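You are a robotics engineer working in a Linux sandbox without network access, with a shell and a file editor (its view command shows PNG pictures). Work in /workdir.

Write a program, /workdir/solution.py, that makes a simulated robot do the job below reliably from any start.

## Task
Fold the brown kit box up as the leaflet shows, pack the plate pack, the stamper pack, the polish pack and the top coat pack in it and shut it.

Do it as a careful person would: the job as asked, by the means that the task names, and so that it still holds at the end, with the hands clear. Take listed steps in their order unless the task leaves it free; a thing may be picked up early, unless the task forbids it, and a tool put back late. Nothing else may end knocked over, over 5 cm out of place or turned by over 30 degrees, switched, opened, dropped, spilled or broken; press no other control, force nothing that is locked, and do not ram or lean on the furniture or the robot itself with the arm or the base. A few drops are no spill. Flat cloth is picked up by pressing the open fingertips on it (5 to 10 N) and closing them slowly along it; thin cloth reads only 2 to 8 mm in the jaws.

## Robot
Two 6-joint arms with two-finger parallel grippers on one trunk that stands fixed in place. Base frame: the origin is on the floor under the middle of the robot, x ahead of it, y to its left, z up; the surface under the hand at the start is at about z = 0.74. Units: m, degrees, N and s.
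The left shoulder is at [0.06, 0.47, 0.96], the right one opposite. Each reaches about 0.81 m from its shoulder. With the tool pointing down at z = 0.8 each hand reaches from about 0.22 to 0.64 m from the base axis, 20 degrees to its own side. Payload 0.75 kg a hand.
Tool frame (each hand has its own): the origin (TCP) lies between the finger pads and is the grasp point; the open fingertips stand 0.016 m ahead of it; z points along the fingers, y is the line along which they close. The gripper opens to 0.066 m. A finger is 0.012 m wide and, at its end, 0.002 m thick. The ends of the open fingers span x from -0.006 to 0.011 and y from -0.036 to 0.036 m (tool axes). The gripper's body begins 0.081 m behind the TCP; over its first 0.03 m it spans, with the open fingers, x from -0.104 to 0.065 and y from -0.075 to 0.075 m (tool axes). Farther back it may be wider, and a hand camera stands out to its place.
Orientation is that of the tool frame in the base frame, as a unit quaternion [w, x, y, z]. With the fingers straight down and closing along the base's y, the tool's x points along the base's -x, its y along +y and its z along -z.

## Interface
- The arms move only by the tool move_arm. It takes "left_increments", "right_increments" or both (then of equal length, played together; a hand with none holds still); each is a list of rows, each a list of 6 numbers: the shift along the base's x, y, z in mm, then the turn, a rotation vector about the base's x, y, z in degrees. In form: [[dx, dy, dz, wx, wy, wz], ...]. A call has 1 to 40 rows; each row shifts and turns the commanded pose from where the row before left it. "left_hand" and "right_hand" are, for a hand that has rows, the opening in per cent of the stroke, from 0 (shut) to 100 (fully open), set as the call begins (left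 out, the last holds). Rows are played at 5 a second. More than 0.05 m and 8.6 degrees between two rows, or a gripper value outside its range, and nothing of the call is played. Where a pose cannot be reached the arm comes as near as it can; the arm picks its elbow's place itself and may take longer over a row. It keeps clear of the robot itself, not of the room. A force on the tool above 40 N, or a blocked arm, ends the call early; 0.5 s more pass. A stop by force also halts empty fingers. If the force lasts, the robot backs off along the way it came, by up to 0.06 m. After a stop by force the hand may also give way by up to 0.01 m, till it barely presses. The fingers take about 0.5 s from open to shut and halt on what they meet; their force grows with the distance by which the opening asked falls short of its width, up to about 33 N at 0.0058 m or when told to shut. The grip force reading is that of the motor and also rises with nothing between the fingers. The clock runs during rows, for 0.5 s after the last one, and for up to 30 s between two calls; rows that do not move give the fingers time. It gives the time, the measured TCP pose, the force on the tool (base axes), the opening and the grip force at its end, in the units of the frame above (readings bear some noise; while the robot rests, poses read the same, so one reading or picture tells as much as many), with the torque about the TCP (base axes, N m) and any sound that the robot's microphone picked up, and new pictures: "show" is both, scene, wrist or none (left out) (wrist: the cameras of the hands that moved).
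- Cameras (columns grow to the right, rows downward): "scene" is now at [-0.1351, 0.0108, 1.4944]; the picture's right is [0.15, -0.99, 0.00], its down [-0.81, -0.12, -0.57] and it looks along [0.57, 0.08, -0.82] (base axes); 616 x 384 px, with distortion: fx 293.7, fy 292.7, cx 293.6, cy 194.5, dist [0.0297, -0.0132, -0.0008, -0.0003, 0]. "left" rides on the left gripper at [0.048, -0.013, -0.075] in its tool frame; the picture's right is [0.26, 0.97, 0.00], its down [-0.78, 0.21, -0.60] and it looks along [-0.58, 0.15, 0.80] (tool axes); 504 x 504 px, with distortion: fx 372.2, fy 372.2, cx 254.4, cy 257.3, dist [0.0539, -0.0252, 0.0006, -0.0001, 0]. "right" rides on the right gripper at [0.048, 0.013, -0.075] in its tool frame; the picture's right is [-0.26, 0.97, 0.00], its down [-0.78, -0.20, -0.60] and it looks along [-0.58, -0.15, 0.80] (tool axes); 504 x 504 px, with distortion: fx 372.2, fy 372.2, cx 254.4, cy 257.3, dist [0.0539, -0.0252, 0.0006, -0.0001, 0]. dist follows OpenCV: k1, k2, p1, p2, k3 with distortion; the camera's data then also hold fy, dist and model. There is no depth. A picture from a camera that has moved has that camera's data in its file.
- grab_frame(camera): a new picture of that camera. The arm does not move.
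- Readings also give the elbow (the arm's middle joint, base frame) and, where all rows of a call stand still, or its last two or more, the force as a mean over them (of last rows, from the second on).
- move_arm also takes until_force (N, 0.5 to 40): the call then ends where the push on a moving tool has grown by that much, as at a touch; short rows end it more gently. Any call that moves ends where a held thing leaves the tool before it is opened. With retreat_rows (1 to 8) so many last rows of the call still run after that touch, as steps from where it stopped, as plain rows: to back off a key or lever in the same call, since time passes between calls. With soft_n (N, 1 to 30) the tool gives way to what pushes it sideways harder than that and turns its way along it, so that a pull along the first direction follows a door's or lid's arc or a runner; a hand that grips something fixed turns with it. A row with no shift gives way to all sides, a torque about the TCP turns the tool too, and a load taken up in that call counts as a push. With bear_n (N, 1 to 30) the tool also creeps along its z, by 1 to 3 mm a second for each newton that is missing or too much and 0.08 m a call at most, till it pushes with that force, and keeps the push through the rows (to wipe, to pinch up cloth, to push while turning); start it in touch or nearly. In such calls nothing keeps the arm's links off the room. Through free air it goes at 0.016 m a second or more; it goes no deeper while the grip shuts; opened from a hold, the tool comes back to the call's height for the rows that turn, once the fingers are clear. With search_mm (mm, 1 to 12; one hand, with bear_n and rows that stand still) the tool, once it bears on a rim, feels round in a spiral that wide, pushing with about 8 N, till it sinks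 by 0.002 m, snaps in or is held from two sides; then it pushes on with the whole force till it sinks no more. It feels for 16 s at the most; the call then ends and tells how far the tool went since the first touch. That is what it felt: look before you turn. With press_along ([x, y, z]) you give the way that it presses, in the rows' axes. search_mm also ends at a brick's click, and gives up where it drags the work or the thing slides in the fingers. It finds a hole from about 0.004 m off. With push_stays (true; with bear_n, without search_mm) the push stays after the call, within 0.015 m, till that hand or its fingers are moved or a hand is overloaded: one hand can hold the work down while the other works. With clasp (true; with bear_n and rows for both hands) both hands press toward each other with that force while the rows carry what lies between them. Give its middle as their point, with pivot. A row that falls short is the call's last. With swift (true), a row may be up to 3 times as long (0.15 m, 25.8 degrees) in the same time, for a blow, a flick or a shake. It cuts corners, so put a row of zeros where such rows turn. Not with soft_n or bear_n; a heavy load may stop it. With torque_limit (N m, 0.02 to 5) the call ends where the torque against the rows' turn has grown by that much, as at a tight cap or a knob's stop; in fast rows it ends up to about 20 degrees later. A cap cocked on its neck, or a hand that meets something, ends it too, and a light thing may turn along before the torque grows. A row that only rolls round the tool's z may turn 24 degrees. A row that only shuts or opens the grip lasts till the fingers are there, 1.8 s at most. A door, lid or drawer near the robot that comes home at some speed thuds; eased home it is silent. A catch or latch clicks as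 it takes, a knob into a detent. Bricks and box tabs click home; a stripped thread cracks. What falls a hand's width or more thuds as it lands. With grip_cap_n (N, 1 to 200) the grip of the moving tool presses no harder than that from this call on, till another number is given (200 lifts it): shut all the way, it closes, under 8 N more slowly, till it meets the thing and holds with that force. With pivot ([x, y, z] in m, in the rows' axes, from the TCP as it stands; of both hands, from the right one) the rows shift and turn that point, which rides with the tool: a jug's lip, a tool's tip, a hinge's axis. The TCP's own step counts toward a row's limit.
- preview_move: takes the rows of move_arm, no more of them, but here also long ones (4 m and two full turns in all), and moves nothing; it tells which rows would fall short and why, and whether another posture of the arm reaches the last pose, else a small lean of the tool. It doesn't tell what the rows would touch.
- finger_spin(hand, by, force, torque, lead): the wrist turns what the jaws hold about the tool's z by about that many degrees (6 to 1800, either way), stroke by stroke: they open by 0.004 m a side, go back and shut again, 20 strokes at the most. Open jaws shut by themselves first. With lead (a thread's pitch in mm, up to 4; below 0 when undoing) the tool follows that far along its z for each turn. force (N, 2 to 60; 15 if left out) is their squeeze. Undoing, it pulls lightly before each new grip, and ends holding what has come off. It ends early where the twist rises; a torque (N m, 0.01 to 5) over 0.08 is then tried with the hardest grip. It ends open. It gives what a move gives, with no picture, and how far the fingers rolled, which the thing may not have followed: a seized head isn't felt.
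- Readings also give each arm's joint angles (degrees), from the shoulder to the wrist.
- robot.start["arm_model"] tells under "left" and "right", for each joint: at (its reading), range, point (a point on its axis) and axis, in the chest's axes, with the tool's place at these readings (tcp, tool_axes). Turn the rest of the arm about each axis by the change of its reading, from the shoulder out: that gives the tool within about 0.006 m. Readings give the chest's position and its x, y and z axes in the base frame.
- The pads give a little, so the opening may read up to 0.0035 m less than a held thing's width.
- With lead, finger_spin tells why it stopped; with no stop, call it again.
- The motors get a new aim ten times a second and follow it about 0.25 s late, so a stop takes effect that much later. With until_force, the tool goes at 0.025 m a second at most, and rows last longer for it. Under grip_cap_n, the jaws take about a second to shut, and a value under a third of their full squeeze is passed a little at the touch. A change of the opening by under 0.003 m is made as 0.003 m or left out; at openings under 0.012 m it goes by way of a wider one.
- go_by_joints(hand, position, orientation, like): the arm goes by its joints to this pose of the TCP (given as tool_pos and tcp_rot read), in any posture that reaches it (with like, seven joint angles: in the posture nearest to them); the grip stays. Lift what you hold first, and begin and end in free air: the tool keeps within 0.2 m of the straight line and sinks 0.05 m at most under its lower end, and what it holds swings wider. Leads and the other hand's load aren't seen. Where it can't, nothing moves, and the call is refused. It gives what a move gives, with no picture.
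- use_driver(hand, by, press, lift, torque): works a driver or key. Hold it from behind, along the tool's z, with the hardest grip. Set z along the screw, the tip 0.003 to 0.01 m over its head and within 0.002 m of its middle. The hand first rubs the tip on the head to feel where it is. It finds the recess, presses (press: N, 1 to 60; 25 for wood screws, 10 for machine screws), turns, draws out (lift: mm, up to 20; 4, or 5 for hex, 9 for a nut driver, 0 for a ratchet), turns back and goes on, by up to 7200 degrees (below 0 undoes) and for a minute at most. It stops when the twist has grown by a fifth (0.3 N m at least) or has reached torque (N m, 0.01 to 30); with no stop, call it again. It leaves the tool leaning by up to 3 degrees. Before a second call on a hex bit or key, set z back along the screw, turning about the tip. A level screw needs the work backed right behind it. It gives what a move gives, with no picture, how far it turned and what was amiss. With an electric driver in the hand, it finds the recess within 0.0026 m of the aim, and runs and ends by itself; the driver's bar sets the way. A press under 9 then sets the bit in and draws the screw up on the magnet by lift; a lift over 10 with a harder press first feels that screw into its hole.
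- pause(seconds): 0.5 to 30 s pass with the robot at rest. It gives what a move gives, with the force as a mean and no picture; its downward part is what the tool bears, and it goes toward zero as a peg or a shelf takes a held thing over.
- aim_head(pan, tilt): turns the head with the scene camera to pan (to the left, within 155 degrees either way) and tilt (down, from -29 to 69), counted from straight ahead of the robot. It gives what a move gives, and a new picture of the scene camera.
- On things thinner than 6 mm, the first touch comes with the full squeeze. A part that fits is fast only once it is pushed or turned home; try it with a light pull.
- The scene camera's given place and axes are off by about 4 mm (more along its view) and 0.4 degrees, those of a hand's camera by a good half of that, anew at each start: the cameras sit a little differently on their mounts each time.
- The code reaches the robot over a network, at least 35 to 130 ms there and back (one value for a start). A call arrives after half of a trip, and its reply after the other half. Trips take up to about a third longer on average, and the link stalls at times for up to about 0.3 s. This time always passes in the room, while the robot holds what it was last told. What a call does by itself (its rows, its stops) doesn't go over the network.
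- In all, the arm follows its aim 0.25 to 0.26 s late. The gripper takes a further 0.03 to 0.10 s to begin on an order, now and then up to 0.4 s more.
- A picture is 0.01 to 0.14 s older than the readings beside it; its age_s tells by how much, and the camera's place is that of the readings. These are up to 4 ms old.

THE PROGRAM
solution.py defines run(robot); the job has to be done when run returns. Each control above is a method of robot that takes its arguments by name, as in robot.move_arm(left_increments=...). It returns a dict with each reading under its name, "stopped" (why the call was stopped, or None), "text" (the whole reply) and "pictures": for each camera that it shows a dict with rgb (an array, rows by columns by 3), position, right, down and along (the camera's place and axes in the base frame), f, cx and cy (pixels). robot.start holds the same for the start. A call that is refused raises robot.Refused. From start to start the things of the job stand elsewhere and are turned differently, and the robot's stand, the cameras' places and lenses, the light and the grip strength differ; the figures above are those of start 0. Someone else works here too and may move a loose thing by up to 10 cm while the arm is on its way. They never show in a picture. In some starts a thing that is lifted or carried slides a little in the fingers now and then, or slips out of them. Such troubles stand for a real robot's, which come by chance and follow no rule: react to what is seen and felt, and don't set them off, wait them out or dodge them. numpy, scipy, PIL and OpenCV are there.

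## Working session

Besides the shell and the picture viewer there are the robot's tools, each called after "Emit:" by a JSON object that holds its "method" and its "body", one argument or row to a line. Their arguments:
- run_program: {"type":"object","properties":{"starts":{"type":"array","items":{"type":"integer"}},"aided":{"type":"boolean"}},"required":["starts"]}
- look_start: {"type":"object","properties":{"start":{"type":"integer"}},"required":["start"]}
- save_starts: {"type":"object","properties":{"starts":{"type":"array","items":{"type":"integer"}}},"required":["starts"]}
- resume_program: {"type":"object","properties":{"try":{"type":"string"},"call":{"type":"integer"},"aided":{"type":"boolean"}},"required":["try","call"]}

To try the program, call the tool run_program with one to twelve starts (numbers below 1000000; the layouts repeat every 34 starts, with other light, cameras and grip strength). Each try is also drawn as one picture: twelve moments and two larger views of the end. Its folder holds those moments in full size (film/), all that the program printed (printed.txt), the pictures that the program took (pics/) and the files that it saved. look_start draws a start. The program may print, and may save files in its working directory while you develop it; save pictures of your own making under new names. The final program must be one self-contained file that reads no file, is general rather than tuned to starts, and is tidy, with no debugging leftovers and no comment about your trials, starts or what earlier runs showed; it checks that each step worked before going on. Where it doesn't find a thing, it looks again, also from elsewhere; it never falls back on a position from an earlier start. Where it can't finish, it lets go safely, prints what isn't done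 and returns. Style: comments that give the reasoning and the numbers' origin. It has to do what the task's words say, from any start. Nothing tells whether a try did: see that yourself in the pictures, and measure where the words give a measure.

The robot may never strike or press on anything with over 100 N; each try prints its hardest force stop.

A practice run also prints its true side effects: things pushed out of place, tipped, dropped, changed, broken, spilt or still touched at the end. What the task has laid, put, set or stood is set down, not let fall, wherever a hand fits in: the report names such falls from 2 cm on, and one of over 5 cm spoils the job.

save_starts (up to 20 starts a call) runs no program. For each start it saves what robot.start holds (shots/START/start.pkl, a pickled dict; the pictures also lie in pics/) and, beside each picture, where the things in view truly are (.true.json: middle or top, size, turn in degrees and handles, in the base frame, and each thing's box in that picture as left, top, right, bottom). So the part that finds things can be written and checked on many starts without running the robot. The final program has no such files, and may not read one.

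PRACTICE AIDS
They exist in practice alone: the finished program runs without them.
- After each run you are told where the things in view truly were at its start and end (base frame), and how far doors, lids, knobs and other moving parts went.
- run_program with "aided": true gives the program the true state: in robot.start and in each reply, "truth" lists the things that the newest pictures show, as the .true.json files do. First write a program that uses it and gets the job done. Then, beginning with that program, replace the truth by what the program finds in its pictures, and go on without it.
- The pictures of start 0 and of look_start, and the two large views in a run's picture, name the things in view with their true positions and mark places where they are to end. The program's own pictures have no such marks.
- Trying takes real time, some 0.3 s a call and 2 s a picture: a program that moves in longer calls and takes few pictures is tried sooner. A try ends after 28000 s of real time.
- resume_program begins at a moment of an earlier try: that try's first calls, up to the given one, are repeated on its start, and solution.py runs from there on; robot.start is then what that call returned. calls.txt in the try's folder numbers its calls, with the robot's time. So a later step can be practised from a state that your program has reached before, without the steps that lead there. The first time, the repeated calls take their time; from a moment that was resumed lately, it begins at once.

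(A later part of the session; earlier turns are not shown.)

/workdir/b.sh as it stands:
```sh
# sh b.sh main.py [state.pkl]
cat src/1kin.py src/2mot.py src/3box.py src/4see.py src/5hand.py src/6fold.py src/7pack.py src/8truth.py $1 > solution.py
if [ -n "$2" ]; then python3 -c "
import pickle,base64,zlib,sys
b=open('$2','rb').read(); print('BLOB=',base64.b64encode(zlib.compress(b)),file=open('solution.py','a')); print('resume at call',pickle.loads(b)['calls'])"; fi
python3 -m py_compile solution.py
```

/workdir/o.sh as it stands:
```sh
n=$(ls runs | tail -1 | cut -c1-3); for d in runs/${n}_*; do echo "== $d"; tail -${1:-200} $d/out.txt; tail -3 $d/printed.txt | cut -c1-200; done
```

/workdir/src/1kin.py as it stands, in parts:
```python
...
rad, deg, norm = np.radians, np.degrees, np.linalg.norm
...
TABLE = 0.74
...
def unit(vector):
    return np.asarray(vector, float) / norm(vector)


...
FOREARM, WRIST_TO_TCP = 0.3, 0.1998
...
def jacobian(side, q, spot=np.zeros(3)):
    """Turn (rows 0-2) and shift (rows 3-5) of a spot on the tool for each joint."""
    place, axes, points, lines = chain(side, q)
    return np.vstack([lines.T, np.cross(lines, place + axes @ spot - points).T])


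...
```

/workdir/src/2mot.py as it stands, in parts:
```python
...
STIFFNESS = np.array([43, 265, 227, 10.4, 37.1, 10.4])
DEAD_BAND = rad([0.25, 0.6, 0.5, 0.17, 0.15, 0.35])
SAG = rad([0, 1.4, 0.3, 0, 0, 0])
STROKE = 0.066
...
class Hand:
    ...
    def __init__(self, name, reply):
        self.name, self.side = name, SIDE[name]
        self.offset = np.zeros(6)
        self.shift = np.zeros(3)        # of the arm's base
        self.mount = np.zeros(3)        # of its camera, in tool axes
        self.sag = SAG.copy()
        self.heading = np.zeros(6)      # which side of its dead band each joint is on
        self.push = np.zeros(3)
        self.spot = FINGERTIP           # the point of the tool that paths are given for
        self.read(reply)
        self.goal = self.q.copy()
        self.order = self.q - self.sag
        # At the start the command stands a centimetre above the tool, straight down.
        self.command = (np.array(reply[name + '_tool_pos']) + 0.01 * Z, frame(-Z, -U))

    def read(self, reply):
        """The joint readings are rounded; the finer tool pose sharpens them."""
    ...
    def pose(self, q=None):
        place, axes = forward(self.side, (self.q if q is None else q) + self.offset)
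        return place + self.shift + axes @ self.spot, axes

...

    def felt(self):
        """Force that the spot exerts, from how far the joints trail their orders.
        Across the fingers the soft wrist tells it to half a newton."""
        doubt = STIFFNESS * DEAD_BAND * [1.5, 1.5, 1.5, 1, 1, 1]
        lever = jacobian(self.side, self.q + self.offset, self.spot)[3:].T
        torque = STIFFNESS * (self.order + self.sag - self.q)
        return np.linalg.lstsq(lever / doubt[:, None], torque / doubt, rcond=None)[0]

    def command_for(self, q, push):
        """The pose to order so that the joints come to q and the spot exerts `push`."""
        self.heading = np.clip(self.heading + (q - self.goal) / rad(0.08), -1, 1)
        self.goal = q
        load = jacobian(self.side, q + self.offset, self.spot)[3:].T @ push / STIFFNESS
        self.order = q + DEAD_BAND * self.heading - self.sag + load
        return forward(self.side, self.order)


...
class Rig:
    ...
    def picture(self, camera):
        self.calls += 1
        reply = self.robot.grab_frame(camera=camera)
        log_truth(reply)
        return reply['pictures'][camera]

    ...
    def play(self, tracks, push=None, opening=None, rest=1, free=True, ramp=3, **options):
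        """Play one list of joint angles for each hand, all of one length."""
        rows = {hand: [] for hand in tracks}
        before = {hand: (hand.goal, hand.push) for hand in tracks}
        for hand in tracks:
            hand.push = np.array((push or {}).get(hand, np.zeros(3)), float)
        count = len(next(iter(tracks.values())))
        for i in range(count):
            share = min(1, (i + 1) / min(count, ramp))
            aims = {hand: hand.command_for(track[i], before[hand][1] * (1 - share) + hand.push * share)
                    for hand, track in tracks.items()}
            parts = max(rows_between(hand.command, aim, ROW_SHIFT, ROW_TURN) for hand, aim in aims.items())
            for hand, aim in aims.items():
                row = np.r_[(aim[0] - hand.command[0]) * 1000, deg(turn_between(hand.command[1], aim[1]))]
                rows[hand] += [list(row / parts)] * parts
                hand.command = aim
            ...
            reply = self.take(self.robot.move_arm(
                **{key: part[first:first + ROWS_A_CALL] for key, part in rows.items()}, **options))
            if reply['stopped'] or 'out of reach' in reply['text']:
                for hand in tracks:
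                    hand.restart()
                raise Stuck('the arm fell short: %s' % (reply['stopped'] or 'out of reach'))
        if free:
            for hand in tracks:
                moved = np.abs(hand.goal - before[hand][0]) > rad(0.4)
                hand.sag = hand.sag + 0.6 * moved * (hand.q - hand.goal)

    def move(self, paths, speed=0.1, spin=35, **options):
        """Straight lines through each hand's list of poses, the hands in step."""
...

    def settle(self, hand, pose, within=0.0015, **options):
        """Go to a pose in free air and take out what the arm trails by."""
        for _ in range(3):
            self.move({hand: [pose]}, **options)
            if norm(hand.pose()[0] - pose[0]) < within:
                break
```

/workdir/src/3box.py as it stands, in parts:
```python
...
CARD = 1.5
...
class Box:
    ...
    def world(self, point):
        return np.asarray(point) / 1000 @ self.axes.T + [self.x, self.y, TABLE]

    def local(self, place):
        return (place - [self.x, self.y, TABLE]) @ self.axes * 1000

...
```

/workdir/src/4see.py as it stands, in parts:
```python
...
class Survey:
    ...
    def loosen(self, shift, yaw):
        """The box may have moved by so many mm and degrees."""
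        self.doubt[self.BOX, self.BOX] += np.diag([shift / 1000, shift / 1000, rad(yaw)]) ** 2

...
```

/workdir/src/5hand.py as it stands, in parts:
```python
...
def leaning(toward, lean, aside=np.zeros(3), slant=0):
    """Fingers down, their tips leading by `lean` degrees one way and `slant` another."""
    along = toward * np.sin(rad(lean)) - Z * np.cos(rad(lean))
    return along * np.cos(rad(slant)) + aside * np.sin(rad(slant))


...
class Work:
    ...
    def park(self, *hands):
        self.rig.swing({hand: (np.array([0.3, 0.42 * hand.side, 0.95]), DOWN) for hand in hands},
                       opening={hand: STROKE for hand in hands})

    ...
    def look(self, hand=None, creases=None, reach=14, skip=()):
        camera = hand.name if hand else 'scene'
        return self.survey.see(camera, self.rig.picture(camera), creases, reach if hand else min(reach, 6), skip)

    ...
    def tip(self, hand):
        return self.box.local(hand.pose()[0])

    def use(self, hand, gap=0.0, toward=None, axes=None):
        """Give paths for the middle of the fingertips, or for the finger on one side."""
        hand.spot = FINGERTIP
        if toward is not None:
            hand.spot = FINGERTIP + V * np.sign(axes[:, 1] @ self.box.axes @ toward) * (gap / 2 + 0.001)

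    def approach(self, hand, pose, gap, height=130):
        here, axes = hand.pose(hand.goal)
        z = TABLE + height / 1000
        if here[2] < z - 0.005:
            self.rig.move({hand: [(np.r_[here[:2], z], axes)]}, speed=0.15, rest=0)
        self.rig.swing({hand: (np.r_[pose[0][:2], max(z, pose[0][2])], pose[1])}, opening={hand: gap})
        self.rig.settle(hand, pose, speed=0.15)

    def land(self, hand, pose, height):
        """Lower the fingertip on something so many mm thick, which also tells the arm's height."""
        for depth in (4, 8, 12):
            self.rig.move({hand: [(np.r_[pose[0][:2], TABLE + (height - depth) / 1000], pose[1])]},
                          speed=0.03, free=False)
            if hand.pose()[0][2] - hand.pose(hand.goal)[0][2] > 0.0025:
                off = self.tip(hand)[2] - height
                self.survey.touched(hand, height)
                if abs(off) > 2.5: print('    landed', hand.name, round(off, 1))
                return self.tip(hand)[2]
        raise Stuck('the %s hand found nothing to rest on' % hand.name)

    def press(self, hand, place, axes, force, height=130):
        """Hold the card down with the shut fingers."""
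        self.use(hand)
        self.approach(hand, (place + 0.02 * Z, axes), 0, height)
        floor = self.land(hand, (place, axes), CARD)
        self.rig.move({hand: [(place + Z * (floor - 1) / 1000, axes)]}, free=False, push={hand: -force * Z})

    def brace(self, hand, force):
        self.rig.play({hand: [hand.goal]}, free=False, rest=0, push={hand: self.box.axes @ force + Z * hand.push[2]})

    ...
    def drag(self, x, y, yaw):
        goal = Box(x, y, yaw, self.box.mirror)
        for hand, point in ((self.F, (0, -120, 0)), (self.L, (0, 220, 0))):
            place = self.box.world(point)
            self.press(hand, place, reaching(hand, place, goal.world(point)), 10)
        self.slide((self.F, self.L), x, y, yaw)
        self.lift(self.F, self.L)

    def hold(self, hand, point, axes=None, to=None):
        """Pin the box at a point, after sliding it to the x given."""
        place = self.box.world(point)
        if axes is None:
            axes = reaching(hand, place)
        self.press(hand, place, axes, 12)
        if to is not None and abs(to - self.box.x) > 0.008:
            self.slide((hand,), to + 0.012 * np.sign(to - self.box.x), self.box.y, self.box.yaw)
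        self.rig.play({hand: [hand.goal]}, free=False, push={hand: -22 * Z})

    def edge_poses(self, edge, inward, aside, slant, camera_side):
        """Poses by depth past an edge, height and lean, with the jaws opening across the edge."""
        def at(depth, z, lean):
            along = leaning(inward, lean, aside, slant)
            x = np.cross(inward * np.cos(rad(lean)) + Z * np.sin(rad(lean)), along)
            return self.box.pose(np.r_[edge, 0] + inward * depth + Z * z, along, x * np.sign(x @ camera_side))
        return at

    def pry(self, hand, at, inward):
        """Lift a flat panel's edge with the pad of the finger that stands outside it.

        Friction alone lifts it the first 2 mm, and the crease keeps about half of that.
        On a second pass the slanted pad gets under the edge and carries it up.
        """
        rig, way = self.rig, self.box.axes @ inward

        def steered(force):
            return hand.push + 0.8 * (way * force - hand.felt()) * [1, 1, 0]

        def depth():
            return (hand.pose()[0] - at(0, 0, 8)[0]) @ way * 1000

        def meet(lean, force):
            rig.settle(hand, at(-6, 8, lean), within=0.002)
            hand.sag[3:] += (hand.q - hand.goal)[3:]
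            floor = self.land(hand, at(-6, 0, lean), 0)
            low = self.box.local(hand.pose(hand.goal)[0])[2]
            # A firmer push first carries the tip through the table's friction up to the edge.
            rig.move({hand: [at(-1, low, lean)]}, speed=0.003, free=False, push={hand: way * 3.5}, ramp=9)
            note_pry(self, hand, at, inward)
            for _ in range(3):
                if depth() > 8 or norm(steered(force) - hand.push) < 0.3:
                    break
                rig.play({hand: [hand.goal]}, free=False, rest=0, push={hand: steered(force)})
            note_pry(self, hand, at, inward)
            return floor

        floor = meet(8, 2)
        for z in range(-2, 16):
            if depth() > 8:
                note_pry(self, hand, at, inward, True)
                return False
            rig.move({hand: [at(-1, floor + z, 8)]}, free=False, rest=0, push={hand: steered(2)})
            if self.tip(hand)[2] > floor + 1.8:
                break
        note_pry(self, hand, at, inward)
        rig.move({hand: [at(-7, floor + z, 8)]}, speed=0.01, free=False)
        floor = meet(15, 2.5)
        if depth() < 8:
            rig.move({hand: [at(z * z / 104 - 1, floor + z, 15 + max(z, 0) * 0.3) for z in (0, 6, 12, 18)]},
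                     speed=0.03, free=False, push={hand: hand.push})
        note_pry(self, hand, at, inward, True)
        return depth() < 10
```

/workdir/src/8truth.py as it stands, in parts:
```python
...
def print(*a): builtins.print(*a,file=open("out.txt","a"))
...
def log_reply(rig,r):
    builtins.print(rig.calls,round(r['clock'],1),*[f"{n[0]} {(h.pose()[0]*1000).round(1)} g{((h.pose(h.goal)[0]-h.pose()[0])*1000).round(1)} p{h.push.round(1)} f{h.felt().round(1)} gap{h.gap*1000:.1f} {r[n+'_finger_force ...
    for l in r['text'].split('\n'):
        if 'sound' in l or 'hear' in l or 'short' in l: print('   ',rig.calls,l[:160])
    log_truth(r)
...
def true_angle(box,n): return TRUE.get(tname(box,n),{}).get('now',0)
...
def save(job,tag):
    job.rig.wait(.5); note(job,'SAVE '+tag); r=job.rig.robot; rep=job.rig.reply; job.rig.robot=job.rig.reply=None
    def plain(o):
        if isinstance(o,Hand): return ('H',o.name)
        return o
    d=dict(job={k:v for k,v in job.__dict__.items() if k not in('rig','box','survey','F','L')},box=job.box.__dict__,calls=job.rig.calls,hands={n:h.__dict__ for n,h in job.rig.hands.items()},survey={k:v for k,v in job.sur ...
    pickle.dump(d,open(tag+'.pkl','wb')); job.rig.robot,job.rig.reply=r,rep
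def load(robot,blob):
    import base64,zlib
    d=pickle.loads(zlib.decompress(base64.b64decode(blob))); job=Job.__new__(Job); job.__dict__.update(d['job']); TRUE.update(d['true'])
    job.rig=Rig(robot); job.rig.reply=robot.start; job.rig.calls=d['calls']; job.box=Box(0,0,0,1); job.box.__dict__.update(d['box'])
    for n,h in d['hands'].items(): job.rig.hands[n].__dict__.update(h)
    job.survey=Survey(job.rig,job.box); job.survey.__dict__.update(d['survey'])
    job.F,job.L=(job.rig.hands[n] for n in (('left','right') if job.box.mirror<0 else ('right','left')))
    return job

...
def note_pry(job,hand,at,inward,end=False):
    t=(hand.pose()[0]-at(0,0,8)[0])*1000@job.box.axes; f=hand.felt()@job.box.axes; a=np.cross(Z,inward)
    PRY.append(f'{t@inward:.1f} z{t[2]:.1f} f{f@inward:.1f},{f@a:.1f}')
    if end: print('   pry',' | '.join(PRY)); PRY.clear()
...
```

Emit:
{"method": "run_program", "body": {
  "starts": [16,3,18],
  "aided": true
}}

```text
start 16: the program ran to its end; ended at 228 s after 165 calls; force stops 0; side effects: none; picture: runs/034_start16/film.png
truly, at the start (base frame, m): brown kit box middle [0.387, 0.099, 0.741], turned 175.0 degrees; plate pack middle [0.609, -0.363, 0.749], turned -63.0 degrees; brown kit box inside top [0.387, 0.098, 0.742], turned 175.0 degrees; stamper pack middle [0.349, -0.435, 0.753], turned 3.0 degrees; polish pack middle [0.396, 0.381, 0.753], turned 74.0 degrees; top coat pack middle [0.642, 0.427, 0.753], turned -33.0 degrees; brown kit box lid middle [0.366, -0.138, 0.741], turned to 0.0 degrees (shut 90.0, open 0.0); brown kit box left lid wing middle [0.474, -0.151, 0.741], turned to 0.0 degrees (shut 90.0, open 0.0); brown kit box lid flap middle [0.356, -0.25, 0.741], turned to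 0.0 degrees (shut 90.0, open 0.0); brown kit box right lid wing middle [0.258, -0.132, 0.741], turned to 0.0 degrees (shut 90.0, open 0.0); brown kit box back wall middle [0.376, -0.021, 0.741], turned to -0.0 degrees (shut 90.0, open 0.0); brown kit box front wall middle [0.398, 0.219, 0.741], turned to -0.0 degrees (shut 90.0, open 0.0); brown kit box wall top middle [0.4, 0.248, 0.741], turned to -0.0 degrees (shut 90.0, open 0.0); brown kit box left back ear middle [0.493, -0.031, 0.741], turned to 0.0 degrees (shut 90.0, open 0.0); brown kit box right front ear middle [0.282, 0.23, 0.741], turned to -0.0 degrees (shut 90.0, open 0.0); brown kit box inner wall middle [0.403, 0.275, 0.741], turned to -0.0 degrees (shut 90.0, open 0.0)
truly, at the end (base frame, m): brown kit box middle [0.435, 0.11, 0.741], turned -180.0 degrees; plate pack middle [0.609, -0.363, 0.749], turned -63.0 degrees; brown kit box inside top [0.435, 0.108, 0.742], turned -180.0 degrees; stamper pack middle [0.349, -0.435, 0.753], turned 3.0 degrees; polish pack middle [0.396, 0.381, 0.753], turned 74.0 degrees; top coat pack middle [0.642, 0.427, 0.753], turned -33.0 degrees; brown kit box right front ear middle [0.34, 0.231, 0.766], turned to -0.9 degrees (shut 90.0, open 0.0); brown kit box inner wall middle [0.435, 0.287, 0.741], turned to -0.0 degrees (shut 90.0, open 0.0); brown kit box wall top middle [0.435, 0.259, 0.741], turned to 0.1 degrees (shut 90.0, open 0.0); brown kit box front wall middle [0.435, 0.23, 0.741], turned to 0.0 degrees (shut 90.0, open 0.0); brown kit box lid flap middle [0.436, -0.241, 0.741], turned to 0.0 degrees (shut 90.0, open 0.0); brown kit box left front ear middle [0.53, 0.231, 0.766], turned to -1.1 degrees (shut 90.0, open 0.0); brown kit box right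 side middle [0.341, 0.109, 0.767], turned to 82.5 degrees (shut 90.0, open 0.0); brown kit box right lid wing middle [0.327, -0.132, 0.741], turned to 0.1 degrees (shut 90.0, open 0.0); brown kit box lid middle [0.436, -0.128, 0.741], turned to -0.0 degrees (shut 90.0, open 0.0); brown kit box left side middle [0.53, 0.11, 0.767], turned to 81.0 degrees (shut 90.0, open 0.0)
truly, parts that move: brown kit box lid turns from 90 (shut) to 0 (open) degrees: 0 at the start, 0 to 0 on the way, -0 at the end; brown kit box left lid wing turns from 90 (shut) to 0 (open) degrees: 0 at the start, 0 to 0 on the way, 0 at the end; brown kit box lid flap turns from 90 (shut) to 0 (open) degrees: 0 at the start, 0 to 0 on the way, 0 at the end; brown kit box right lid wing turns from 90 (shut) to 0 (open) degrees: 0 at the start, 0 to 0.1 on the way, 0.1 at the end; brown kit box back wall turns from 90 (shut) to 0 (open) degrees: -0 at the start, -0 to 0.5 on the way, -0 at the end; brown kit box front wall turns from 90 (shut) to 0 (open) degrees: -0 at the start, -0 to 0.1 on the way, 0 at the end; brown kit box wall top turns from 90 (shut) to 0 (open) degrees: -0 at the start, -0 to 0.1 on the way, 0.1 at the end; brown kit box left back ear turns from 90 (shut) to 0 (open) degrees: 0 at the start, -2.5 to 0 on the way, -1.1 at the end

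start 3: the program ran to its end; ended at 258 s after 192 calls; force stops 0; side effects: none; picture: runs/034_start3/film.png
truly, at the start (base frame, m): brown kit box middle [0.416, 0.059, 0.741], turned 163.0 degrees; plate pack middle [0.347, -0.395, 0.749], turned 107.0 degrees; brown kit box inside top [0.416, 0.057, 0.742], turned 163.0 degrees; stamper pack middle [0.579, -0.411, 0.753], turned -32.0 degrees; polish pack middle [0.581, 0.299, 0.753], turned -165.0 degrees; top coat pack middle [0.437, 0.38, 0.753], turned 15.0 degrees; brown kit box right front ear middle [0.34, 0.209, 0.741], turned to -0.0 degrees (shut 90.0, open 0.0); brown kit box front wall middle [0.451, 0.174, 0.741], turned to -0.0 degrees (shut 90.0, open 0.0); brown kit box wall top middle [0.46, 0.201, 0.741], turned to -0.0 degrees (shut 90.0, open 0.0); brown kit box inner wall middle [0.468, 0.228, 0.741], turned to -0.0 degrees (shut 90.0, open 0.0); brown kit box lid middle [0.346, -0.169, 0.741], turned to 0.0 degrees (shut 90.0, open 0.0); brown kit box right side middle [0.304, 0.093, 0.741], turned to 0.0 degrees (shut 90.0, open 0.0); brown kit box right lid wing middle [0.242, -0.141, 0.741], turned to 0.0 degrees (shut 90.0, open 0.0); brown kit box back wall middle [0.381, -0.057, 0.741], turned to -0.0 degrees (shut 90.0, open 0.0); brown kit box right back ear middle [0.269, -0.022, 0.741], turned to 0.0 degrees (shut 90.0, open 0.0); brown kit box lid flap middle [0.313, -0.277, 0.741], turned to 0.0 degrees (shut 90.0, open 0.0)
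truly, at the end (base frame, m): brown kit box middle [0.483, 0.09, 0.741], turned -174.0 degrees; plate pack middle [0.347, -0.395, 0.749], turned 107.0 degrees; brown kit box inside top [0.483, 0.089, 0.742], turned -174.0 degrees; stamper pack middle [0.579, -0.411, 0.753], turned -32.0 degrees; polish pack middle [0.584, 0.299, 0.753], turned -166.0 degrees; top coat pack middle [0.437, 0.38, 0.753], turned 15.0 degrees; brown kit box right front ear middle [0.358, 0.199, 0.754], turned to -0.0 degrees (shut 90.0, open 0.0); brown kit box inner wall middle [0.464, 0.266, 0.741], turned to -0.0 degrees (shut 90.0, open 0.0); brown kit box wall top middle [0.467, 0.239, 0.741], turned to 0.1 degrees (shut 90.0, open 0.0); brown kit box front wall middle [0.47, 0.21, 0.741], turned to -0.0 degrees (shut 90.0, open 0.0); brown kit box lid flap middle [0.521, -0.258, 0.741], turned to 0.0 degrees (shut 90.0, open 0.0); brown kit box right lid wing middle [0.401, -0.161, 0.741], turned to 0.7 degrees (shut 90.0, open 0.0); brown kit box left front ear middle [0.565, 0.221, 0.766], turned to -1.0 degrees (shut 90.0, open 0.0); brown kit box right side middle [0.37, 0.078, 0.754], turned to 30.2 degrees (shut 90.0, open 0.0); brown kit box lid middle [0.509, -0.146, 0.741], turned to 0.0 degrees (shut 90.0, open 0.0)
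truly, parts that move: brown kit box right front ear turns from 90 (shut) to 0 (open) degrees: -0 at the start, -0 to 0.3 on the way, -0 at the end; brown kit box front wall turns from 90 (shut) to 0 (open) degrees: -0 at the start, -0 to 0.1 on the way, -0 at the end; brown kit box wall top turns from 90 (shut) to 0 (open) degrees: -0 at the start, -0 to 0.1 on the way, 0.1 at the end; brown kit box inner wall turns from 90 (shut) to 0 (open) degrees: -0 at the start, -0 to -0 on the way, -0 at the end; brown kit box lid turns from 90 (shut) to 0 (open) degrees: 0 at the start, 0 to 0 on the way, 0 at the end; brown kit box right side turns from 90 (shut) to 0 (open) degrees: 0 at the start, 0 to 64.2 on the way, 30.2 at the end; brown kit box right lid wing turns from 90 (shut) to 0 (open) degrees: 0 at the start, 0 to 0.7 on the way, 0.7 at the end; brown kit box back wall turns from 90 (shut) to 0 (open) degrees: -0 at the start, -0 to 0.9 on the way, -0 at the end

start 18: the program ran to its end; ended at 277 s after 202 calls; force stops 0; side effects: none; picture: runs/034_start18/film.png
truly, at the start (base frame, m): brown kit box middle [0.438, 0.108, 0.741], turned 163.0 degrees; plate pack middle [0.334, -0.393, 0.749], turned 101.0 degrees; brown kit box inside top [0.437, 0.107, 0.742], turned 163.0 degrees; stamper pack middle [0.516, -0.332, 0.753], turned 89.0 degrees; polish pack middle [0.35, 0.336, 0.753], turned 73.0 degrees; top coat pack middle [0.456, 0.511, 0.753], turned -50.0 degrees; brown kit box lid middle [0.369, -0.12, 0.741], turned to 0.0 degrees (shut 90.0, open 0.0); brown kit box right lid wing middle [0.264, -0.092, 0.741], turned to 0.0 degrees (shut 90.0, open 0.0); brown kit box right front ear middle [0.361, 0.258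, 0.741], turned to -0.0 degrees (shut 90.0, open 0.0); brown kit box back wall middle [0.403, -0.008, 0.741], turned to -0.0 degrees (shut 90.0, open 0.0); brown kit box wall top middle [0.481, 0.25, 0.741], turned to -0.0 degrees (shut 90.0, open 0.0); brown kit box front wall middle [0.473, 0.223, 0.741], turned to -0.0 degrees (shut 90.0, open 0.0); brown kit box inner wall middle [0.489, 0.277, 0.741], turned to -0.0 degrees (shut 90.0, open 0.0); brown kit box lid flap middle [0.336, -0.228, 0.741], turned to 0.0 degrees (shut 90.0, open 0.0); brown kit box right back ear middle [0.291, 0.027, 0.741], turned to 0.0 degrees (shut 90.0, open 0.0); brown kit box left lid wing middle [0.471, -0.155, 0.741], turned to 0.0 degrees (shut 90.0, open 0.0)
truly, at the end (base frame, m): brown kit box middle [0.443, 0.111, 0.741], turned 176.0 degrees; plate pack middle [0.334, -0.393, 0.749], turned 101.0 degrees; brown kit box inside top [0.443, 0.11, 0.742], turned 176.0 degrees; stamper pack middle [0.516, -0.332, 0.753], turned 89.0 degrees; polish pack middle [0.327, 0.345, 0.753], turned 41.0 degrees; top coat pack middle [0.456, 0.511, 0.753], turned -50.0 degrees; brown kit box right front ear middle [0.357, 0.238, 0.766], turned to -1.1 degrees (shut 90.0, open 0.0); brown kit box inner wall middle [0.455, 0.287, 0.741], turned to 0.0 degrees (shut 90.0, open 0.0); brown kit box wall top middle [0.453, 0.259, 0.741], turned to 0.1 degrees (shut 90.0, open 0.0); brown kit box front wall middle [0.452, 0.231, 0.741], turned to 0.0 degrees (shut 90.0, open 0.0); brown kit box lid flap middle [0.419, -0.239, 0.741], turned to 0.0 degrees (shut 90.0, open 0.0); brown kit box right side middle [0.349, 0.117, 0.767], turned to 82.0 degrees (shut 90.0, open 0.0); brown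 kit box left front ear middle [0.546, 0.225, 0.767], turned to -0.4 degrees (shut 90.0, open 0.0); brown kit box right lid wing middle [0.318, -0.123, 0.741], turned to 0.4 degrees (shut 90.0, open 0.0); brown kit box lid middle [0.427, -0.126, 0.741], turned to 0.0 degrees (shut 90.0, open 0.0); brown kit box left side middle [0.537, 0.104, 0.767], turned to 83.2 degrees (shut 90.0, open 0.0)
truly, parts that move: brown kit box lid turns from 90 (shut) to 0 (open) degrees: 0 at the start, 0 to 0 on the way, 0 at the end; brown kit box right lid wing turns from 90 (shut) to 0 (open) degrees: 0 at the start, 0 to 0.4 on the way, 0.4 at the end; brown kit box right front ear turns from 90 (shut) to 0 (open) degrees: -0 at the start, -2.9 to 0.2 on the way, -1.1 at the end; brown kit box back wall turns from 90 (shut) to 0 (open) degrees: -0 at the start, -0 to 1 on the way, -0 at the end; brown kit box wall top turns from 90 (shut) to 0 (open) degrees: -0 at the start, -0 to 0.1 on the way, 0.1 at the end; brown kit box front wall turns from 90 (shut) to 0 (open) degrees: -0 at the start, -0 to 0.1 on the way, 0 at the end; brown kit box inner wall turns from 90 (shut) to 0 (open) degrees: -0 at the start, -0 to -0 on the way, 0 at the end; brown kit box lid flap turns from 90 (shut) to 0 (open) degrees: 0 at the start, 0 to 0 on the way, 0 at the end
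```

```bash
cd /workdir; sh o.sh | grep -v landed
```

```text
== runs/034_start16
2 2s start  | 397 101 -4.8 / 387 99 -5
17 31s edge 0.264  | 399 98 -5.3 / 387 99 -5
33 52s found 0.68  | 377 101 -2.0 / 365 101 -2
37 59s SAVE dragged  | 377 101 -2.0 / 365 101 -2
   pry -2.5 z1.9 f1.3,-2.1 | -0.3 z2.1 f1.6,-0.2 | 3.9 z3.8 f2.2,0.2 | 1.6 z2.0 f2.4,-0.4 | 2.3 z2.1 f2.7,0.2 | 4.1 z20.3 f4.7,2.4
77 114s held fs=0/139 ffe=0/-3 fbe=0 | 376 97 -2.1 / 357 105 3
83 119s measured far side fs=87/82 | 377 100 2.0 / 357 104 3
95 138s found 0.89 fs=85/81 | 444 104 -0.9 / 431 106 0
   pry -2.8 z1.7 f3.1,2.4 | -2.8 z1.8 f2.2,-0.2 | -2.4 z4.0 f1.8,0.4 | 20.8 z3.9 f1.5,-1.1 | 20.8 z3.9 f1.5,-1.1 | 20.8 z3.9 f1.5,-1.1
   pry -2.5 z1.2 f2.7,3.1 | -2.6 z1.6 f2.1,0.0 | -2.3 z3.8 f2.2,-0.5 | -3.8 z1.8 f3.3,1.0 | -3.6 z1.8 f2.6,-0.2 | -1.9 z16.1 f1.9,2.5
154 214s held fs=85/81 ns=0/140 nfe=0/-4 nbe=0/-4 | 442 104 -1.1 / 436 109 0
160 220s measured near side fs=85/81 ns=95/83 | 445 109 0.5 / 436 109 0
164 227s found 0.94 fs=85/81 ns=95/82 | 448 108 -0.3 / 435 110 0
165 228s SAVE sides fs=85/81 ns=95/82 | 448 108 -0.3 / 435 110 0
== runs/034_start18
2 3s start  | 445 108 -16.4 / 438 108 -17
17 33s edge 0.256  | 445 107 -16.5 / 438 108 -17
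32 54s found 0.65  | 389 104 -4.7 / 381 104 -5
36 61s SAVE dragged  | 389 104 -4.7 / 381 104 -5
   pry -2.3 z2.5 f1.3,-1.8 | -2.0 z2.5 f1.8,-0.1 | -1.5 z4.0 f1.9,-0.0 | -1.8 z2.7 f4.9,1.1 | -1.7 z3.5 f2.4,-0.1 | -0.6 z23.1 f2.7,0.6
70 113s held fs=0/142 ffe=0/-8 fbe=0/-8 | 387 100 -4.6 / 375 104 -1
76 118s measured far side fs=86 | 387 102 -1.0 / 375 104 -1
88 137s found 0.89 fs=86/83 | 450 106 -4.4 / 442 107 -5
   pry -0.6 z1.9 f3.4,0.6 | -0.5 z2.0 f2.3,0.1 | -0.8 z5.9 f1.8,0.8 | -0.8 z2.4 f1.3,4.1 | 40.8 z10.1 f-0.3,-0.7 | 40.8 z10.1 f-0.3,-0.7
   pry -0.5 z2.2 f2.2,4.5 | 20.6 z6.9 f1.1,-3.0 | 20.6 z6.9 f1.1,-3.0
   pry -0.4 z2.2 f2.2,4.6 | 14.2 z5.6 f-0.9,4.8 | 14.2 z5.6 f-0.9,4.8
   pry -0.4 z2.1 f3.0,1.8 | -0.3 z2.1 f2.1,-0.2 | -0.1 z4.2 f2.0,-0.1 | -0.4 z2.2 f2.4,1.7 | -0.2 z2.2 f2.4,0.3 | 2.3 z16.4 f2.2,0.2
191 262s held fs=87/83 ns=0/139 nfe=0/-3 nbe=0/-3 | 450 109 -4.8 / 445 110 -4
197 268s measured near side fs=86/83 ns=106/82 | 451 109 -3.3 / 445 110 -4
201 275s found 0.94 fs=86/83 ns=106/82 | 451 111 -3.9 / 443 111 -4
202 276s SAVE sides fs=86/83 ns=106/82 | 451 111 -3.9 / 443 111 -4
== runs/034_start3
2 3s start  | 427 52 -17.1 / 416 59 -17
17 31s edge 0.256  | 426 55 -16.9 / 416 59 -17
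32 52s found 0.68  | 383 98 -3.6 / 374 100 -4
36 58s SAVE dragged  | 383 98 -3.6 / 374 100 -4
   pry -0.0 z2.7 f2.2,-0.6 | 0.1 z2.7 f2.0,-0.1 | 1.0 z4.5 f2.3,0.2 | -0.4 z2.3 f1.6,-1.6 | 0.8 z2.5 f2.7,0.2 | 3.1 z21.7 f1.6,0.0
72 112s held fs=0/139 ffe=0/-3 fbe=0/-3 | 383 94 -3.3 / 367 101 1
78 117s measured far side fs=86/82 | 383 94 0.1 / 368 101 1
89 135s found 0.89 fs=86/82 | 445 101 -3.8 / 433 104 -4
   pry -0.8 z2.1 f2.0,5.1 | -1.0 z2.4 f1.2,2.9 | 19.7 z16.8 f0.3,-0.4 | -1.8 z2.3 f1.2,4.5 | 27.2 z7.5 f3.5,-6.5 | 27.2 z7.5 f3.5,-6.5
   pry -1.0 z2.0 f3.1,2.1 | -0.9 z2.2 f1.8,0.7 | 5.5 z6.5 f1.2,0.7 | -1.6 z2.2 f1.7,2.7 | 0.0 z4.2 f0.7,5.2 | 33.4 z27.3 f-0.9,4.5
   pry -1.0 z1.9 f2.0,5.5 | 10.5 z5.8 f0.4,1.8 | 10.5 z5.8 f0.4,1.8
   pry -1.1 z2.0 f3.2,1.6 | -0.9 z2.2 f1.8,0.7 | -1.1 z3.9 f2.1,-0.2 | -1.6 z2.0 f0.9,4.4 | 4.0 z11.1 f-1.7,13.4 | 32.8 z41.3 f1.9,-4.4
   pry 3.2 z2.0 f1.7,5.2 | 15.9 z3.1 f1.4,-1.1 | 15.9 z3.1 f1.4,-1.1
191 257s found 0.89 fs=86/81? ns=0/30 | 495 89 6.1 / 483 90 6
192 258s SAVE sides fs=86/81? ns=0/30 | 495 89 6.1 / 483 90 6
```

```bash
cd /workdir; python3 - <<'E'
s=open('src/5hand.py').read()
s=s.replace('''            return hand.push + 0.8 * (way * force - hand.felt()) * [1, 1, 0]
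''','''            # Along the fingers the stiff joints' friction hides the force, so that part is left alone.
            error, axial = way * force - hand.felt(), unit(hand.pose()[1] @ (hand.spot + Z * WRIST_TO_TCP))
            return hand.push + 0.7 * (error - axial * (axial @ error))
''').replace("def pry(self, hand, at, inward):","def pry(self, hand, at, inward, top=18):").replace("for z in (0, 6, 12, 18)]","for z in (0, 6, 12, top)]")
open('src/5hand.py','w').write(s)
E
cat > src/9d.py <<'E'
def run(robot):
    job=load(robot,BLOB); rig=job.rig; F,L=job.F,job.L; box=job.box; job.park(L)
    sign, hand, holder = -1, L, F
    job.hold(holder, (55, -40, 0), box.pose(Z, leaning(V, 28), -V)[1], max(0.45, job.edge + 0.17)); save(job,'held')
    for slant in (25,25,25,25,18,18,18,18):
        at = job.edge_poses((sign * 143.2, 25), U, sign * V, slant, -sign * V)
        job.use(hand, STROKE, sign * U, at(0, 0, 8)[1])
        job.approach(hand, at(-8, 50, 8), STROKE, height=50); job.survey.loosen(3, 1.5); job.look(hand, reach=20); job.brace(holder, sign * 2 * U)
        ok=job.pry(hand, at, U, 13); rig.picture(hand.name); print(slant,ok,true_angle(box,'near side'))
        rig.move({hand: [at(-10, 15, 15)]}, speed=.15, free=False)
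        rig.move({hand: [at(-10, 25, 8),at(8,25,8),at(8,-2,8),at(8,25,8)]}, speed=.1, free=False)
E
sh b.sh src/9d.py runs/034_start3/dragged.pkl
```

```text
resume at call 36
```

Emit:
{"method": "resume_program", "body": {
  "try": "runs/034_start3",
  "call": 36,
  "aided": true
}}

```text
start 3: the program ran to its end; ended at 376 s after 307 calls; force stops 0; side effects: kit box is still touched; picture: runs/035_start3/film.png
truly, at the start (base frame, m): brown kit box middle [0.416, 0.059, 0.741], turned 163.0 degrees; plate pack middle [0.347, -0.395, 0.749], turned 107.0 degrees; brown kit box inside top [0.416, 0.057, 0.742], turned 163.0 degrees; stamper pack middle [0.579, -0.411, 0.753], turned -32.0 degrees; polish pack middle [0.581, 0.299, 0.753], turned -165.0 degrees; top coat pack middle [0.437, 0.38, 0.753], turned 15.0 degrees; brown kit box right front ear middle [0.34, 0.209, 0.741], turned to -0.0 degrees (shut 90.0, open 0.0); brown kit box front wall middle [0.451, 0.174, 0.741], turned to -0.0 degrees (shut 90.0, open 0.0); brown kit box wall top middle [0.46, 0.201, 0.741], turned to -0.0 degrees (shut 90.0, open 0.0); brown kit box inner wall middle [0.468, 0.228, 0.741], turned to -0.0 degrees (shut 90.0, open 0.0); brown kit box lid middle [0.346, -0.169, 0.741], turned to 0.0 degrees (shut 90.0, open 0.0); brown kit box right side middle [0.304, 0.093, 0.741], turned to 0.0 degrees (shut 90.0, open 0.0); brown kit box right lid wing middle [0.242, -0.141, 0.741], turned to 0.0 degrees (shut 90.0, open 0.0); brown kit box back wall middle [0.381, -0.057, 0.741], turned to -0.0 degrees (shut 90.0, open 0.0); brown kit box right back ear middle [0.269, -0.022, 0.741], turned to 0.0 degrees (shut 90.0, open 0.0); brown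 kit box lid flap middle [0.313, -0.277, 0.741], turned to 0.0 degrees (shut 90.0, open 0.0)
truly, at the end (base frame, m): brown kit box middle [0.479, 0.088, 0.741], turned -163.0 degrees; plate pack middle [0.347, -0.395, 0.749], turned 107.0 degrees; brown kit box inside top [0.48, 0.087, 0.742], turned -163.0 degrees; polish pack middle [0.586, 0.3, 0.753], turned -164.0 degrees; top coat pack middle [0.437, 0.38, 0.753], turned 15.0 degrees; brown kit box right side middle [0.368, 0.054, 0.741], turned to 0.7 degrees (shut 90.0, open 0.0); brown kit box left side middle [0.591, 0.123, 0.741], turned to 0.0 degrees (shut 90.0, open 0.0); brown kit box front wall middle [0.444, 0.204, 0.741], turned to 0.0 degrees (shut 90.0, open 0.0); brown kit box left front ear middle [0.555, 0.239, 0.741], turned to 0.1 degrees (shut 90.0, open 0.0); brown kit box right back ear middle [0.403, -0.061, 0.741], turned to 0.0 degrees (shut 90.0, open 0.0); brown kit box wall top middle [0.435, 0.231, 0.741], turned to 0.1 degrees (shut 90.0, open 0.0); brown kit box inner wall middle [0.427, 0.258, 0.741], turned to -0.0 degrees (shut 90.0, open 0.0); brown kit box back wall middle [0.515, -0.027, 0.741], turned to 0.0 degrees (shut 90.0, open 0.0); brown kit box right front ear middle [0.332, 0.17, 0.741], turned to 0.0 degrees (shut 90.0, open 0.0); brown kit box left back ear middle [0.626, 0.008, 0.741], turned to 0.0 degrees (shut 90.0, open 0.0); brown kit box right lid wing middle [0.447, -0.174, 0.741], turned to 0.1 degrees (shut 90.0, open 0.0)
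truly, parts that move: brown kit box right front ear turns from 90 (shut) to 0 (open) degrees: -0 at the start, -0 to -0 on the way, 0 at the end; brown kit box front wall turns from 90 (shut) to 0 (open) degrees: -0 at the start, -0 to 0.1 on the way, 0 at the end; brown kit box wall top turns from 90 (shut) to 0 (open) degrees: -0 at the start, -0 to 0.1 on the way, 0.1 at the end; brown kit box inner wall turns from 90 (shut) to 0 (open) degrees: -0 at the start, -0 to -0 on the way, -0 at the end; brown kit box lid turns from 90 (shut) to 0 (open) degrees: 0 at the start, 0 to 0 on the way, 0 at the end; brown kit box right side turns from 90 (shut) to 0 (open) degrees: 0 at the start, 0 to 12.4 on the way, 0.7 at the end; brown kit box right lid wing turns from 90 (shut) to 0 (open) degrees: 0 at the start, 0 to 0.1 on the way, 0.1 at the end; brown kit box back wall turns from 90 (shut) to 0 (open) degrees: -0 at the start, -0 to -0 on the way, 0 at the end
```

```bash
cd /workdir; sh o.sh | grep -v landed
```

```text
== runs/035_start3
46 75s found 0.87  | 450 98 -8.1 / 439 101 -8
48 77s SAVE held  | 450 98 -8.1 / 439 101 -8
   pry -1.1 z2.6 f2.3,5.3 | -0.9 z2.5 f2.0,6.5 | 6.4 z5.3 f2.2,9.4 | 5.7 z2.6 f3.1,-2.4 | 5.8 z2.6 f3.0,-2.1 | 11.6 z9.6 f1.5,1.1
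25 False 9.1
    89 fit right 102 0.72 strain 4.6
   pry 0.6 z2.1 f3.1,1.1 | 0.6 z2.1 f2.0,1.8 | 6.9 z5.2 f2.1,3.8 | 5.9 z2.2 f1.7,1.7 | 5.9 z2.2 f2.1,1.4 | 11.6 z4.9 f2.7,-1.7
25 False 4.0
    130 fit right 102 0.72 strain 4.8
   pry 0.5 z1.9 f4.1,-0.8 | 0.6 z1.8 f2.1,0.8 | 1.4 z4.3 f2.0,2.0 | 0.6 z2.1 f2.7,1.6 | 0.6 z2.2 f2.2,2.3 | 4.1 z9.4 f-1.3,6.4
25 True 9.0
   pry -0.2 z1.8 f2.5,2.2 | -0.2 z1.8 f2.5,2.2 | 8.2 z1.7 f1.8,4.8
25 False 0.1
   pry -0.3 z1.0 f3.8,-0.1 | -0.3 z1.1 f2.2,0.2 | 0.9 z3.1 f1.9,1.9 | 0.3 z1.4 f1.9,1.8 | 0.6 z1.3 f1.1,3.5 | 7.0 z7.5 f0.6,2.2
18 True 8.1
   pry -0.1 z0.8 f4.3,-0.7 | -0.3 z0.8 f2.4,-0.2 | 19.2 z7.5 f1.2,-0.6 | 1.5 z1.2 f1.4,2.3 | 1.7 z1.2 f1.4,2.4 | 5.1 z11.6 f-1.2,4.0
18 True 12.4
   pry -0.6 z1.0 f4.9,-0.9 | -0.8 z1.1 f2.5,0.2 | 0.8 z0.1 f3.0,0.5 | 0.1 z1.5 f1.6,2.2 | 0.3 z1.5 f2.2,1.2 | 19.5 z18.4 f1.1,-0.8
18 False 0.7
   pry -0.7 z1.0 f3.6,0.3 | -0.7 z0.9 f2.2,1.1 | -0.2 z3.0 f2.5,1.7 | -0.7 z1.2 f5.3,-1.8 | -0.7 z1.2 f2.2,1.0 | 11.2 z12.0 f3.2,-2.5
18 False 0.7
```

```bash
cd /workdir; sed -n '12,42p' runs/035_start3/trace.txt | sed 's/l \[.* r \[/[/' | cut -c1-130; sed -n '20p;30p' runs/035_start3/trace.txt | cut -c1-110
```

```text
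49 80.9 [296.2  94.9 786.3] g[ 1.  -0.3  3.7] p[0. 0. 0.] f[ 0.9  2.6 -1.5] gap65.9 0.1
50 81.8 [296.3  95.  786.2] g[ 0.9 -0.4  3.8] p[0. 0. 0.] f[ 0.9  2.6 -1.5] gap65.9 0.1
51 82.8 [296.4  95.1 786.3] g[ 0.7 -0.5  3.7] p[0. 0. 0.] f[ 0.7  2.3 -1.3] gap65.9 0.0
52 83.8 [296.5  95.2 786.3] g[ 0.6 -0.5  3.7] p[0. 0. 0.] f[ 0.7  2.3 -1.3] gap65.9 0.0
54 84.8 [297.8  94.9 785.2] g[ 0.6 -0.5  3.7] p[0. 0. 0.] f[ 0.7  2.3 -1.3] gap65.9 0.0
55 86.2 [298.9  94.7 746.6] g[-1.8  1.7  1.4] p[0. 0. 0.] f[ 1.6  5.1 -5.9] gap65.9 0.0
56 87.2 [299.1  96.6 747.5] g[-2.  -0.2  0.5] p[0. 0. 0.] f[ 1.2  4.1 -6.7] gap65.9 0.1
57 88.1 [299.2  96.8 747.6] g[-2.1 -0.4  0.4] p[0. 0. 0.] f[ 1.3  4.2 -6.8] gap65.9 0.0
58 89.5 [301.4  99.9 743.9] g[-4.3 -3.5 -7.9] p[0. 0. 0.] f[ 0.   1.7 -3.5] gap65.9 0.3
59 92.0 [302.9 100.6 742.6] g[-0.7 -5.5 -7.5] p[ 3.5 -0.5  0. ] f[ 1.5 -5.6  9.7] gap65.9 0.9
60 92.8 [303.  100.7 742.6] g[-0.9 -5.7 -7.6] p[ 3.5 -0.1  0.2] f[ 0.9 -6.4 12.8] gap65.9 1.1
61 93.6 [303.1 100.7 742.5] g[-0.9 -5.6 -7.5] p[3.7 0.  0.3] f[ 1.  -6.7 13.9] gap65.9 0.9
62 94.4 [303.4  99.8 742.8] g[-1.3 -4.8 -1.9] p[3.9 0.  0.3] f[ -0.6 -11.4  19.3] gap65.9 0.6
63 95.2 [303.6  99.7 742.7] g[-1.4 -4.7 -0.8] p[5.  1.3 0.9] f[ -0.2 -11.8  22. ] gap65.9 0.5
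64 95.9 [303.7  99.5 742.7] g[-1.6 -4.4  0.2] p[5.7 2.  1.3] f[ -0.1 -12.4  23.4] gap65.9 0.9
65 96.7 [304.4  98.9 742.6] g[-2.3 -3.8  1.3] p[6.3 2.7 1.6] f[  0.5 -11.4  23.2] gap65.9 0.9
66 97.5 [307.3  97.  742.5] g[-5.1 -1.9  2.4] p[6.4 2.9 1.7] f[  0.7 -10.1  21.9] gap65.9 0.8
67 98.2 [309.   96.  742.7] g[-6.8 -0.9  3.2] p[6.5 2.8 1.7] f[ 0.8 -9.7 20.5] gap65.9 0.9
68 99.0 [309.1  95.9 742.8] g[-6.9 -0.9  4.1] p[6.5 2.8 1.7] f[  0.6 -10.1  20.9] gap65.9 0.8
69 99.7 [309.2  95.7 743. ] g[-7.1 -0.6  4.9] p[6.6 2.9 1.7] f[ 0.9 -9.5 19.9] gap65.9 0.6
70 100.5 [309.4  95.7 743.1] g[-7.3 -0.6  5.8] p[6.5 3.  1.8] f[  0.5 -10.3  21.3] gap65.9 0.7
71 101.2 [309.5  95.6 744.3] g[-7.4 -0.5  5.6] p[6.7 3.1 1.9] f[ 0.8 -9.7 20.9] gap65.9 0.8
72 102.0 [309.7  95.4 745.3] g[-7.6 -0.4  5.6] p[6.7 3.1 1.8] f[ 0.9 -9.6 20.6] gap65.9 1.0
73 103.4 [302.   93.8 747. ] g[-5.7  2.2  3.9] p[0. 0. 0.] f[-1.8 -2.6  1.1] gap65.9 0.1
74 104.5 [301.3  94.5 743.8] g[-4.1  1.3  4.2] p[0. 0. 0.] f[-1.2 -2.6  2.9] gap65.9 0.2
75 105.5 [299.9  94.9 745.6] g[-2.7  0.9  2.4] p[0. 0. 0.] f[-0.9 -1.9  2.6] gap65.9 0.0
76 106.4 [299.8  94.9 745.8] g[-2.6  0.9  2.2] p[0. 0. 0.] f[-0.9 -1.8  2.5] gap65.9 0.1
77 107.8 [300.7  97.1 742.9] g[-3.5 -1.3 -6.9] p[0. 0. 0.] f[  2.7   6.8 -10.8] gap65.5 0.1
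78 110.4 [309.   95.5 742.6] g[-6.8 -0.6 -6.9] p[ 3.5 -0.5  0. ] f[ 3.4  2.  -4.2] gap65.9 1.3
79 111.1 [309.1  95.5 742.6] g[-6.9 -0.6 -6.9] p[ 3.3 -0.8 -0.1] f[ 3.3  1.7 -4.4] gap65.9 1.0
80 113.3 [313.6  86.3 749.6] g[-9.8  8.4  5.9] p[ 3.3 -0.8 -0.1] f[ 1.3 -1.4  2.3] gap65.9 0.2
58 89.5 l [517.5 137.3 744.1] g[ 2.2 -2.4 -0.6] p[ -2.    0.3 -22. ] f[ 0.3  1.1 -3.2] gap0.0 19.9 r [301.4  9
68 99.0 l [520.9 141.9 744. ] g[-1.1 -7.  -0.5] p[ -2.    0.3 -22. ] f[ 0.5  0.2 -4.5] gap0.0 19.7 r [309.1  9
```

```bash
cd /workdir; python3 - <<'E'
s=open('src/2mot.py').read()
s=s.replace("DEAD_BAND = rad([0.25, 0.6, 0.5, 0.17, 0.15, 0.35])","DEAD_BAND = rad([0.25, 0.6, 0.5, 0, 0, 0])")
a=s.index("    def felt(self):"); b=s.index("    def command_for")
s=s[:a]+'''    def give_way(self):
        """Let the wrist stay as it is bent, so that across the fingers the spot exerts just the push."""
        self.give = (self.q - self.goal) * [0, 0, 0, 1, 1, 0]

'''+s[b:]
s=s.replace("self.order = q + DEAD_BAND * self.heading - self.sag + load","self.order = q + DEAD_BAND * self.heading - self.sag + load + self.give")
s=s.replace("        self.push = np.zeros(3)\n        self.spot","        self.push, self.give = np.zeros(3), np.zeros(6)\n        self.spot")
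s=s.replace("            hand.push = np.array((push or {}).get(hand, np.zeros(3)), float)\n","            hand.push = np.array((push or {}).get(hand, np.zeros(3)), float)\n            hand.give = hand.give * hand.push.any()\n")
s=s.replace("moved = np.abs(hand.goal - before[hand][0]) > rad(0.4)","moved = np.ptp([before[hand][0], *tracks[hand]], axis=0) > DEAD_BAND * 0.7")
a=s.index("    def settle(")
s=s[:a]+'''    def settle(self, hand, pose, within=0.002, **options):
        """Go to a pose in free air. The joints' friction lets a miss be mended only by coming again."""
        self.move({hand: [pose]}, **options)
        for _ in range(2):
            if norm(hand.pose()[0] - pose[0]) > within:
                self.move({hand: [(pose[0] + 0.008 * Z, pose[1]), pose]}, speed=0.03)

'''
open('src/2mot.py','w').write(s)
s=open('src/5hand.py').read()
a=s.index("        def steered(force):"); b=s.index("        def depth():")
s=s[:a]+s[b:]
a=s.index("        def meet(lean, force):")
s=s[:a]+'''        def meet(lean, force):
            rig.settle(hand, at(-6, 8, lean), within=0.004, speed=0.03)
            floor = self.land(hand, at(-6, 0, lean), 0)
            low = self.box.local(hand.pose(hand.goal)[0])[2]
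            # A firmer push first carries the tip through the table's friction up to the edge.
            rig.move({hand: [at(0, low, lean)]}, speed=0.004, free=False, push={hand: way * 3}, ramp=9)
            note_pry(self, hand, at, inward)
            for _ in range(2):
                hand.give_way()
                rig.play({hand: [hand.goal]}, free=False, rest=0, push={hand: way * force})
            note_pry(self, hand, at, inward)
            return floor

        floor = meet(8, 2)
        for z in range(-2, 16):
            if depth() > 8:
                note_pry(self, hand, at, inward, True)
                return False
            hand.give_way()
            rig.move({hand: [at(0, floor + z, 8)]}, free=False, rest=0, push={hand: hand.push})
            if self.tip(hand)[2] > floor + 1.8:
                break
        note_pry(self, hand, at, inward)
        rig.move({hand: [at(-7, floor + z, 8)]}, speed=0.01, free=False)
        floor = meet(15, 2.5)
        for z in (0, 3, 7, 12, top):
            if depth() < 8:
                hand.give_way()
                rig.move({hand: [at(z * z / 104, floor + z, 15 + z * 0.3)]}, speed=0.03, free=False, rest=0,
                         push={hand: hand.push})
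        note_pry(self, hand, at, inward, True)
        return depth() < 10
'''
s=s.replace('''        for depth in (4, 8, 12):
            self.rig.move({hand: [(np.r_[pose[0][:2], TABLE + (height - depth) / 1000], pose[1])]},''','''        corner = 5 * abs(pose[1][2, 0])
        for depth in (4, 7, 10, 13):
            self.rig.move({hand: [(np.r_[pose[0][:2], TABLE + (height + corner - depth) / 1000], pose[1])]},''')
s=s.replace("off = self.tip(hand)[2] - height","off = self.tip(hand)[2] - height - corner")
s=s.replace('''        floor = self.land(hand, (place, axes), CARD)
        self.rig.move({hand: [(place + Z * (floor - 1) / 1000, axes)]}, free=False, push={hand: -force * Z})''','''        self.land(hand, (place, axes), CARD)
        self.rig.play({hand: [hand.goal] * 3}, free=False, push={hand: -force * Z})''')
s=s.replace("self.press(hand, place, axes, 12)","self.press(hand, place, axes, 8)").replace("goal.world(point)), 10)","goal.world(point)), 7)").replace("push={hand: -22 * Z}","push={hand: -20 * Z}")
open('src/5hand.py','w').write(s)
s=open('src/8truth.py').read()
s=s.replace("f{h.felt().round(1)}","f{felt(h).round(1)} F{r[n+'_contact_force']}").replace("f=hand.felt()@job.box.axes","f=felt(hand)@job.box.axes")
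s+='''
def felt(h):
    J=jacobian(h.side,h.q+h.offset,h.spot)[3:,3:5].T
    return np.linalg.lstsq(J,(STIFFNESS*(h.order+h.sag-h.q))[3:5],rcond=None)[0]
'''
s=s.replace("for n,h in d['hands'].items(): job.rig.hands[n].__dict__.update(h)","for n,h in d['hands'].items(): job.rig.hands[n].__dict__.update(h)")
open('src/8truth.py','w').write(s)
E
sed -i 's/for slant in (25,25,25,25,18,18,18,18)/for slant in (25,25,25,18,18,18)/' src/9d.py; sh b.sh src/9d.py runs/034_start3/dragged.pkl
```

```text
resume at call 36
```

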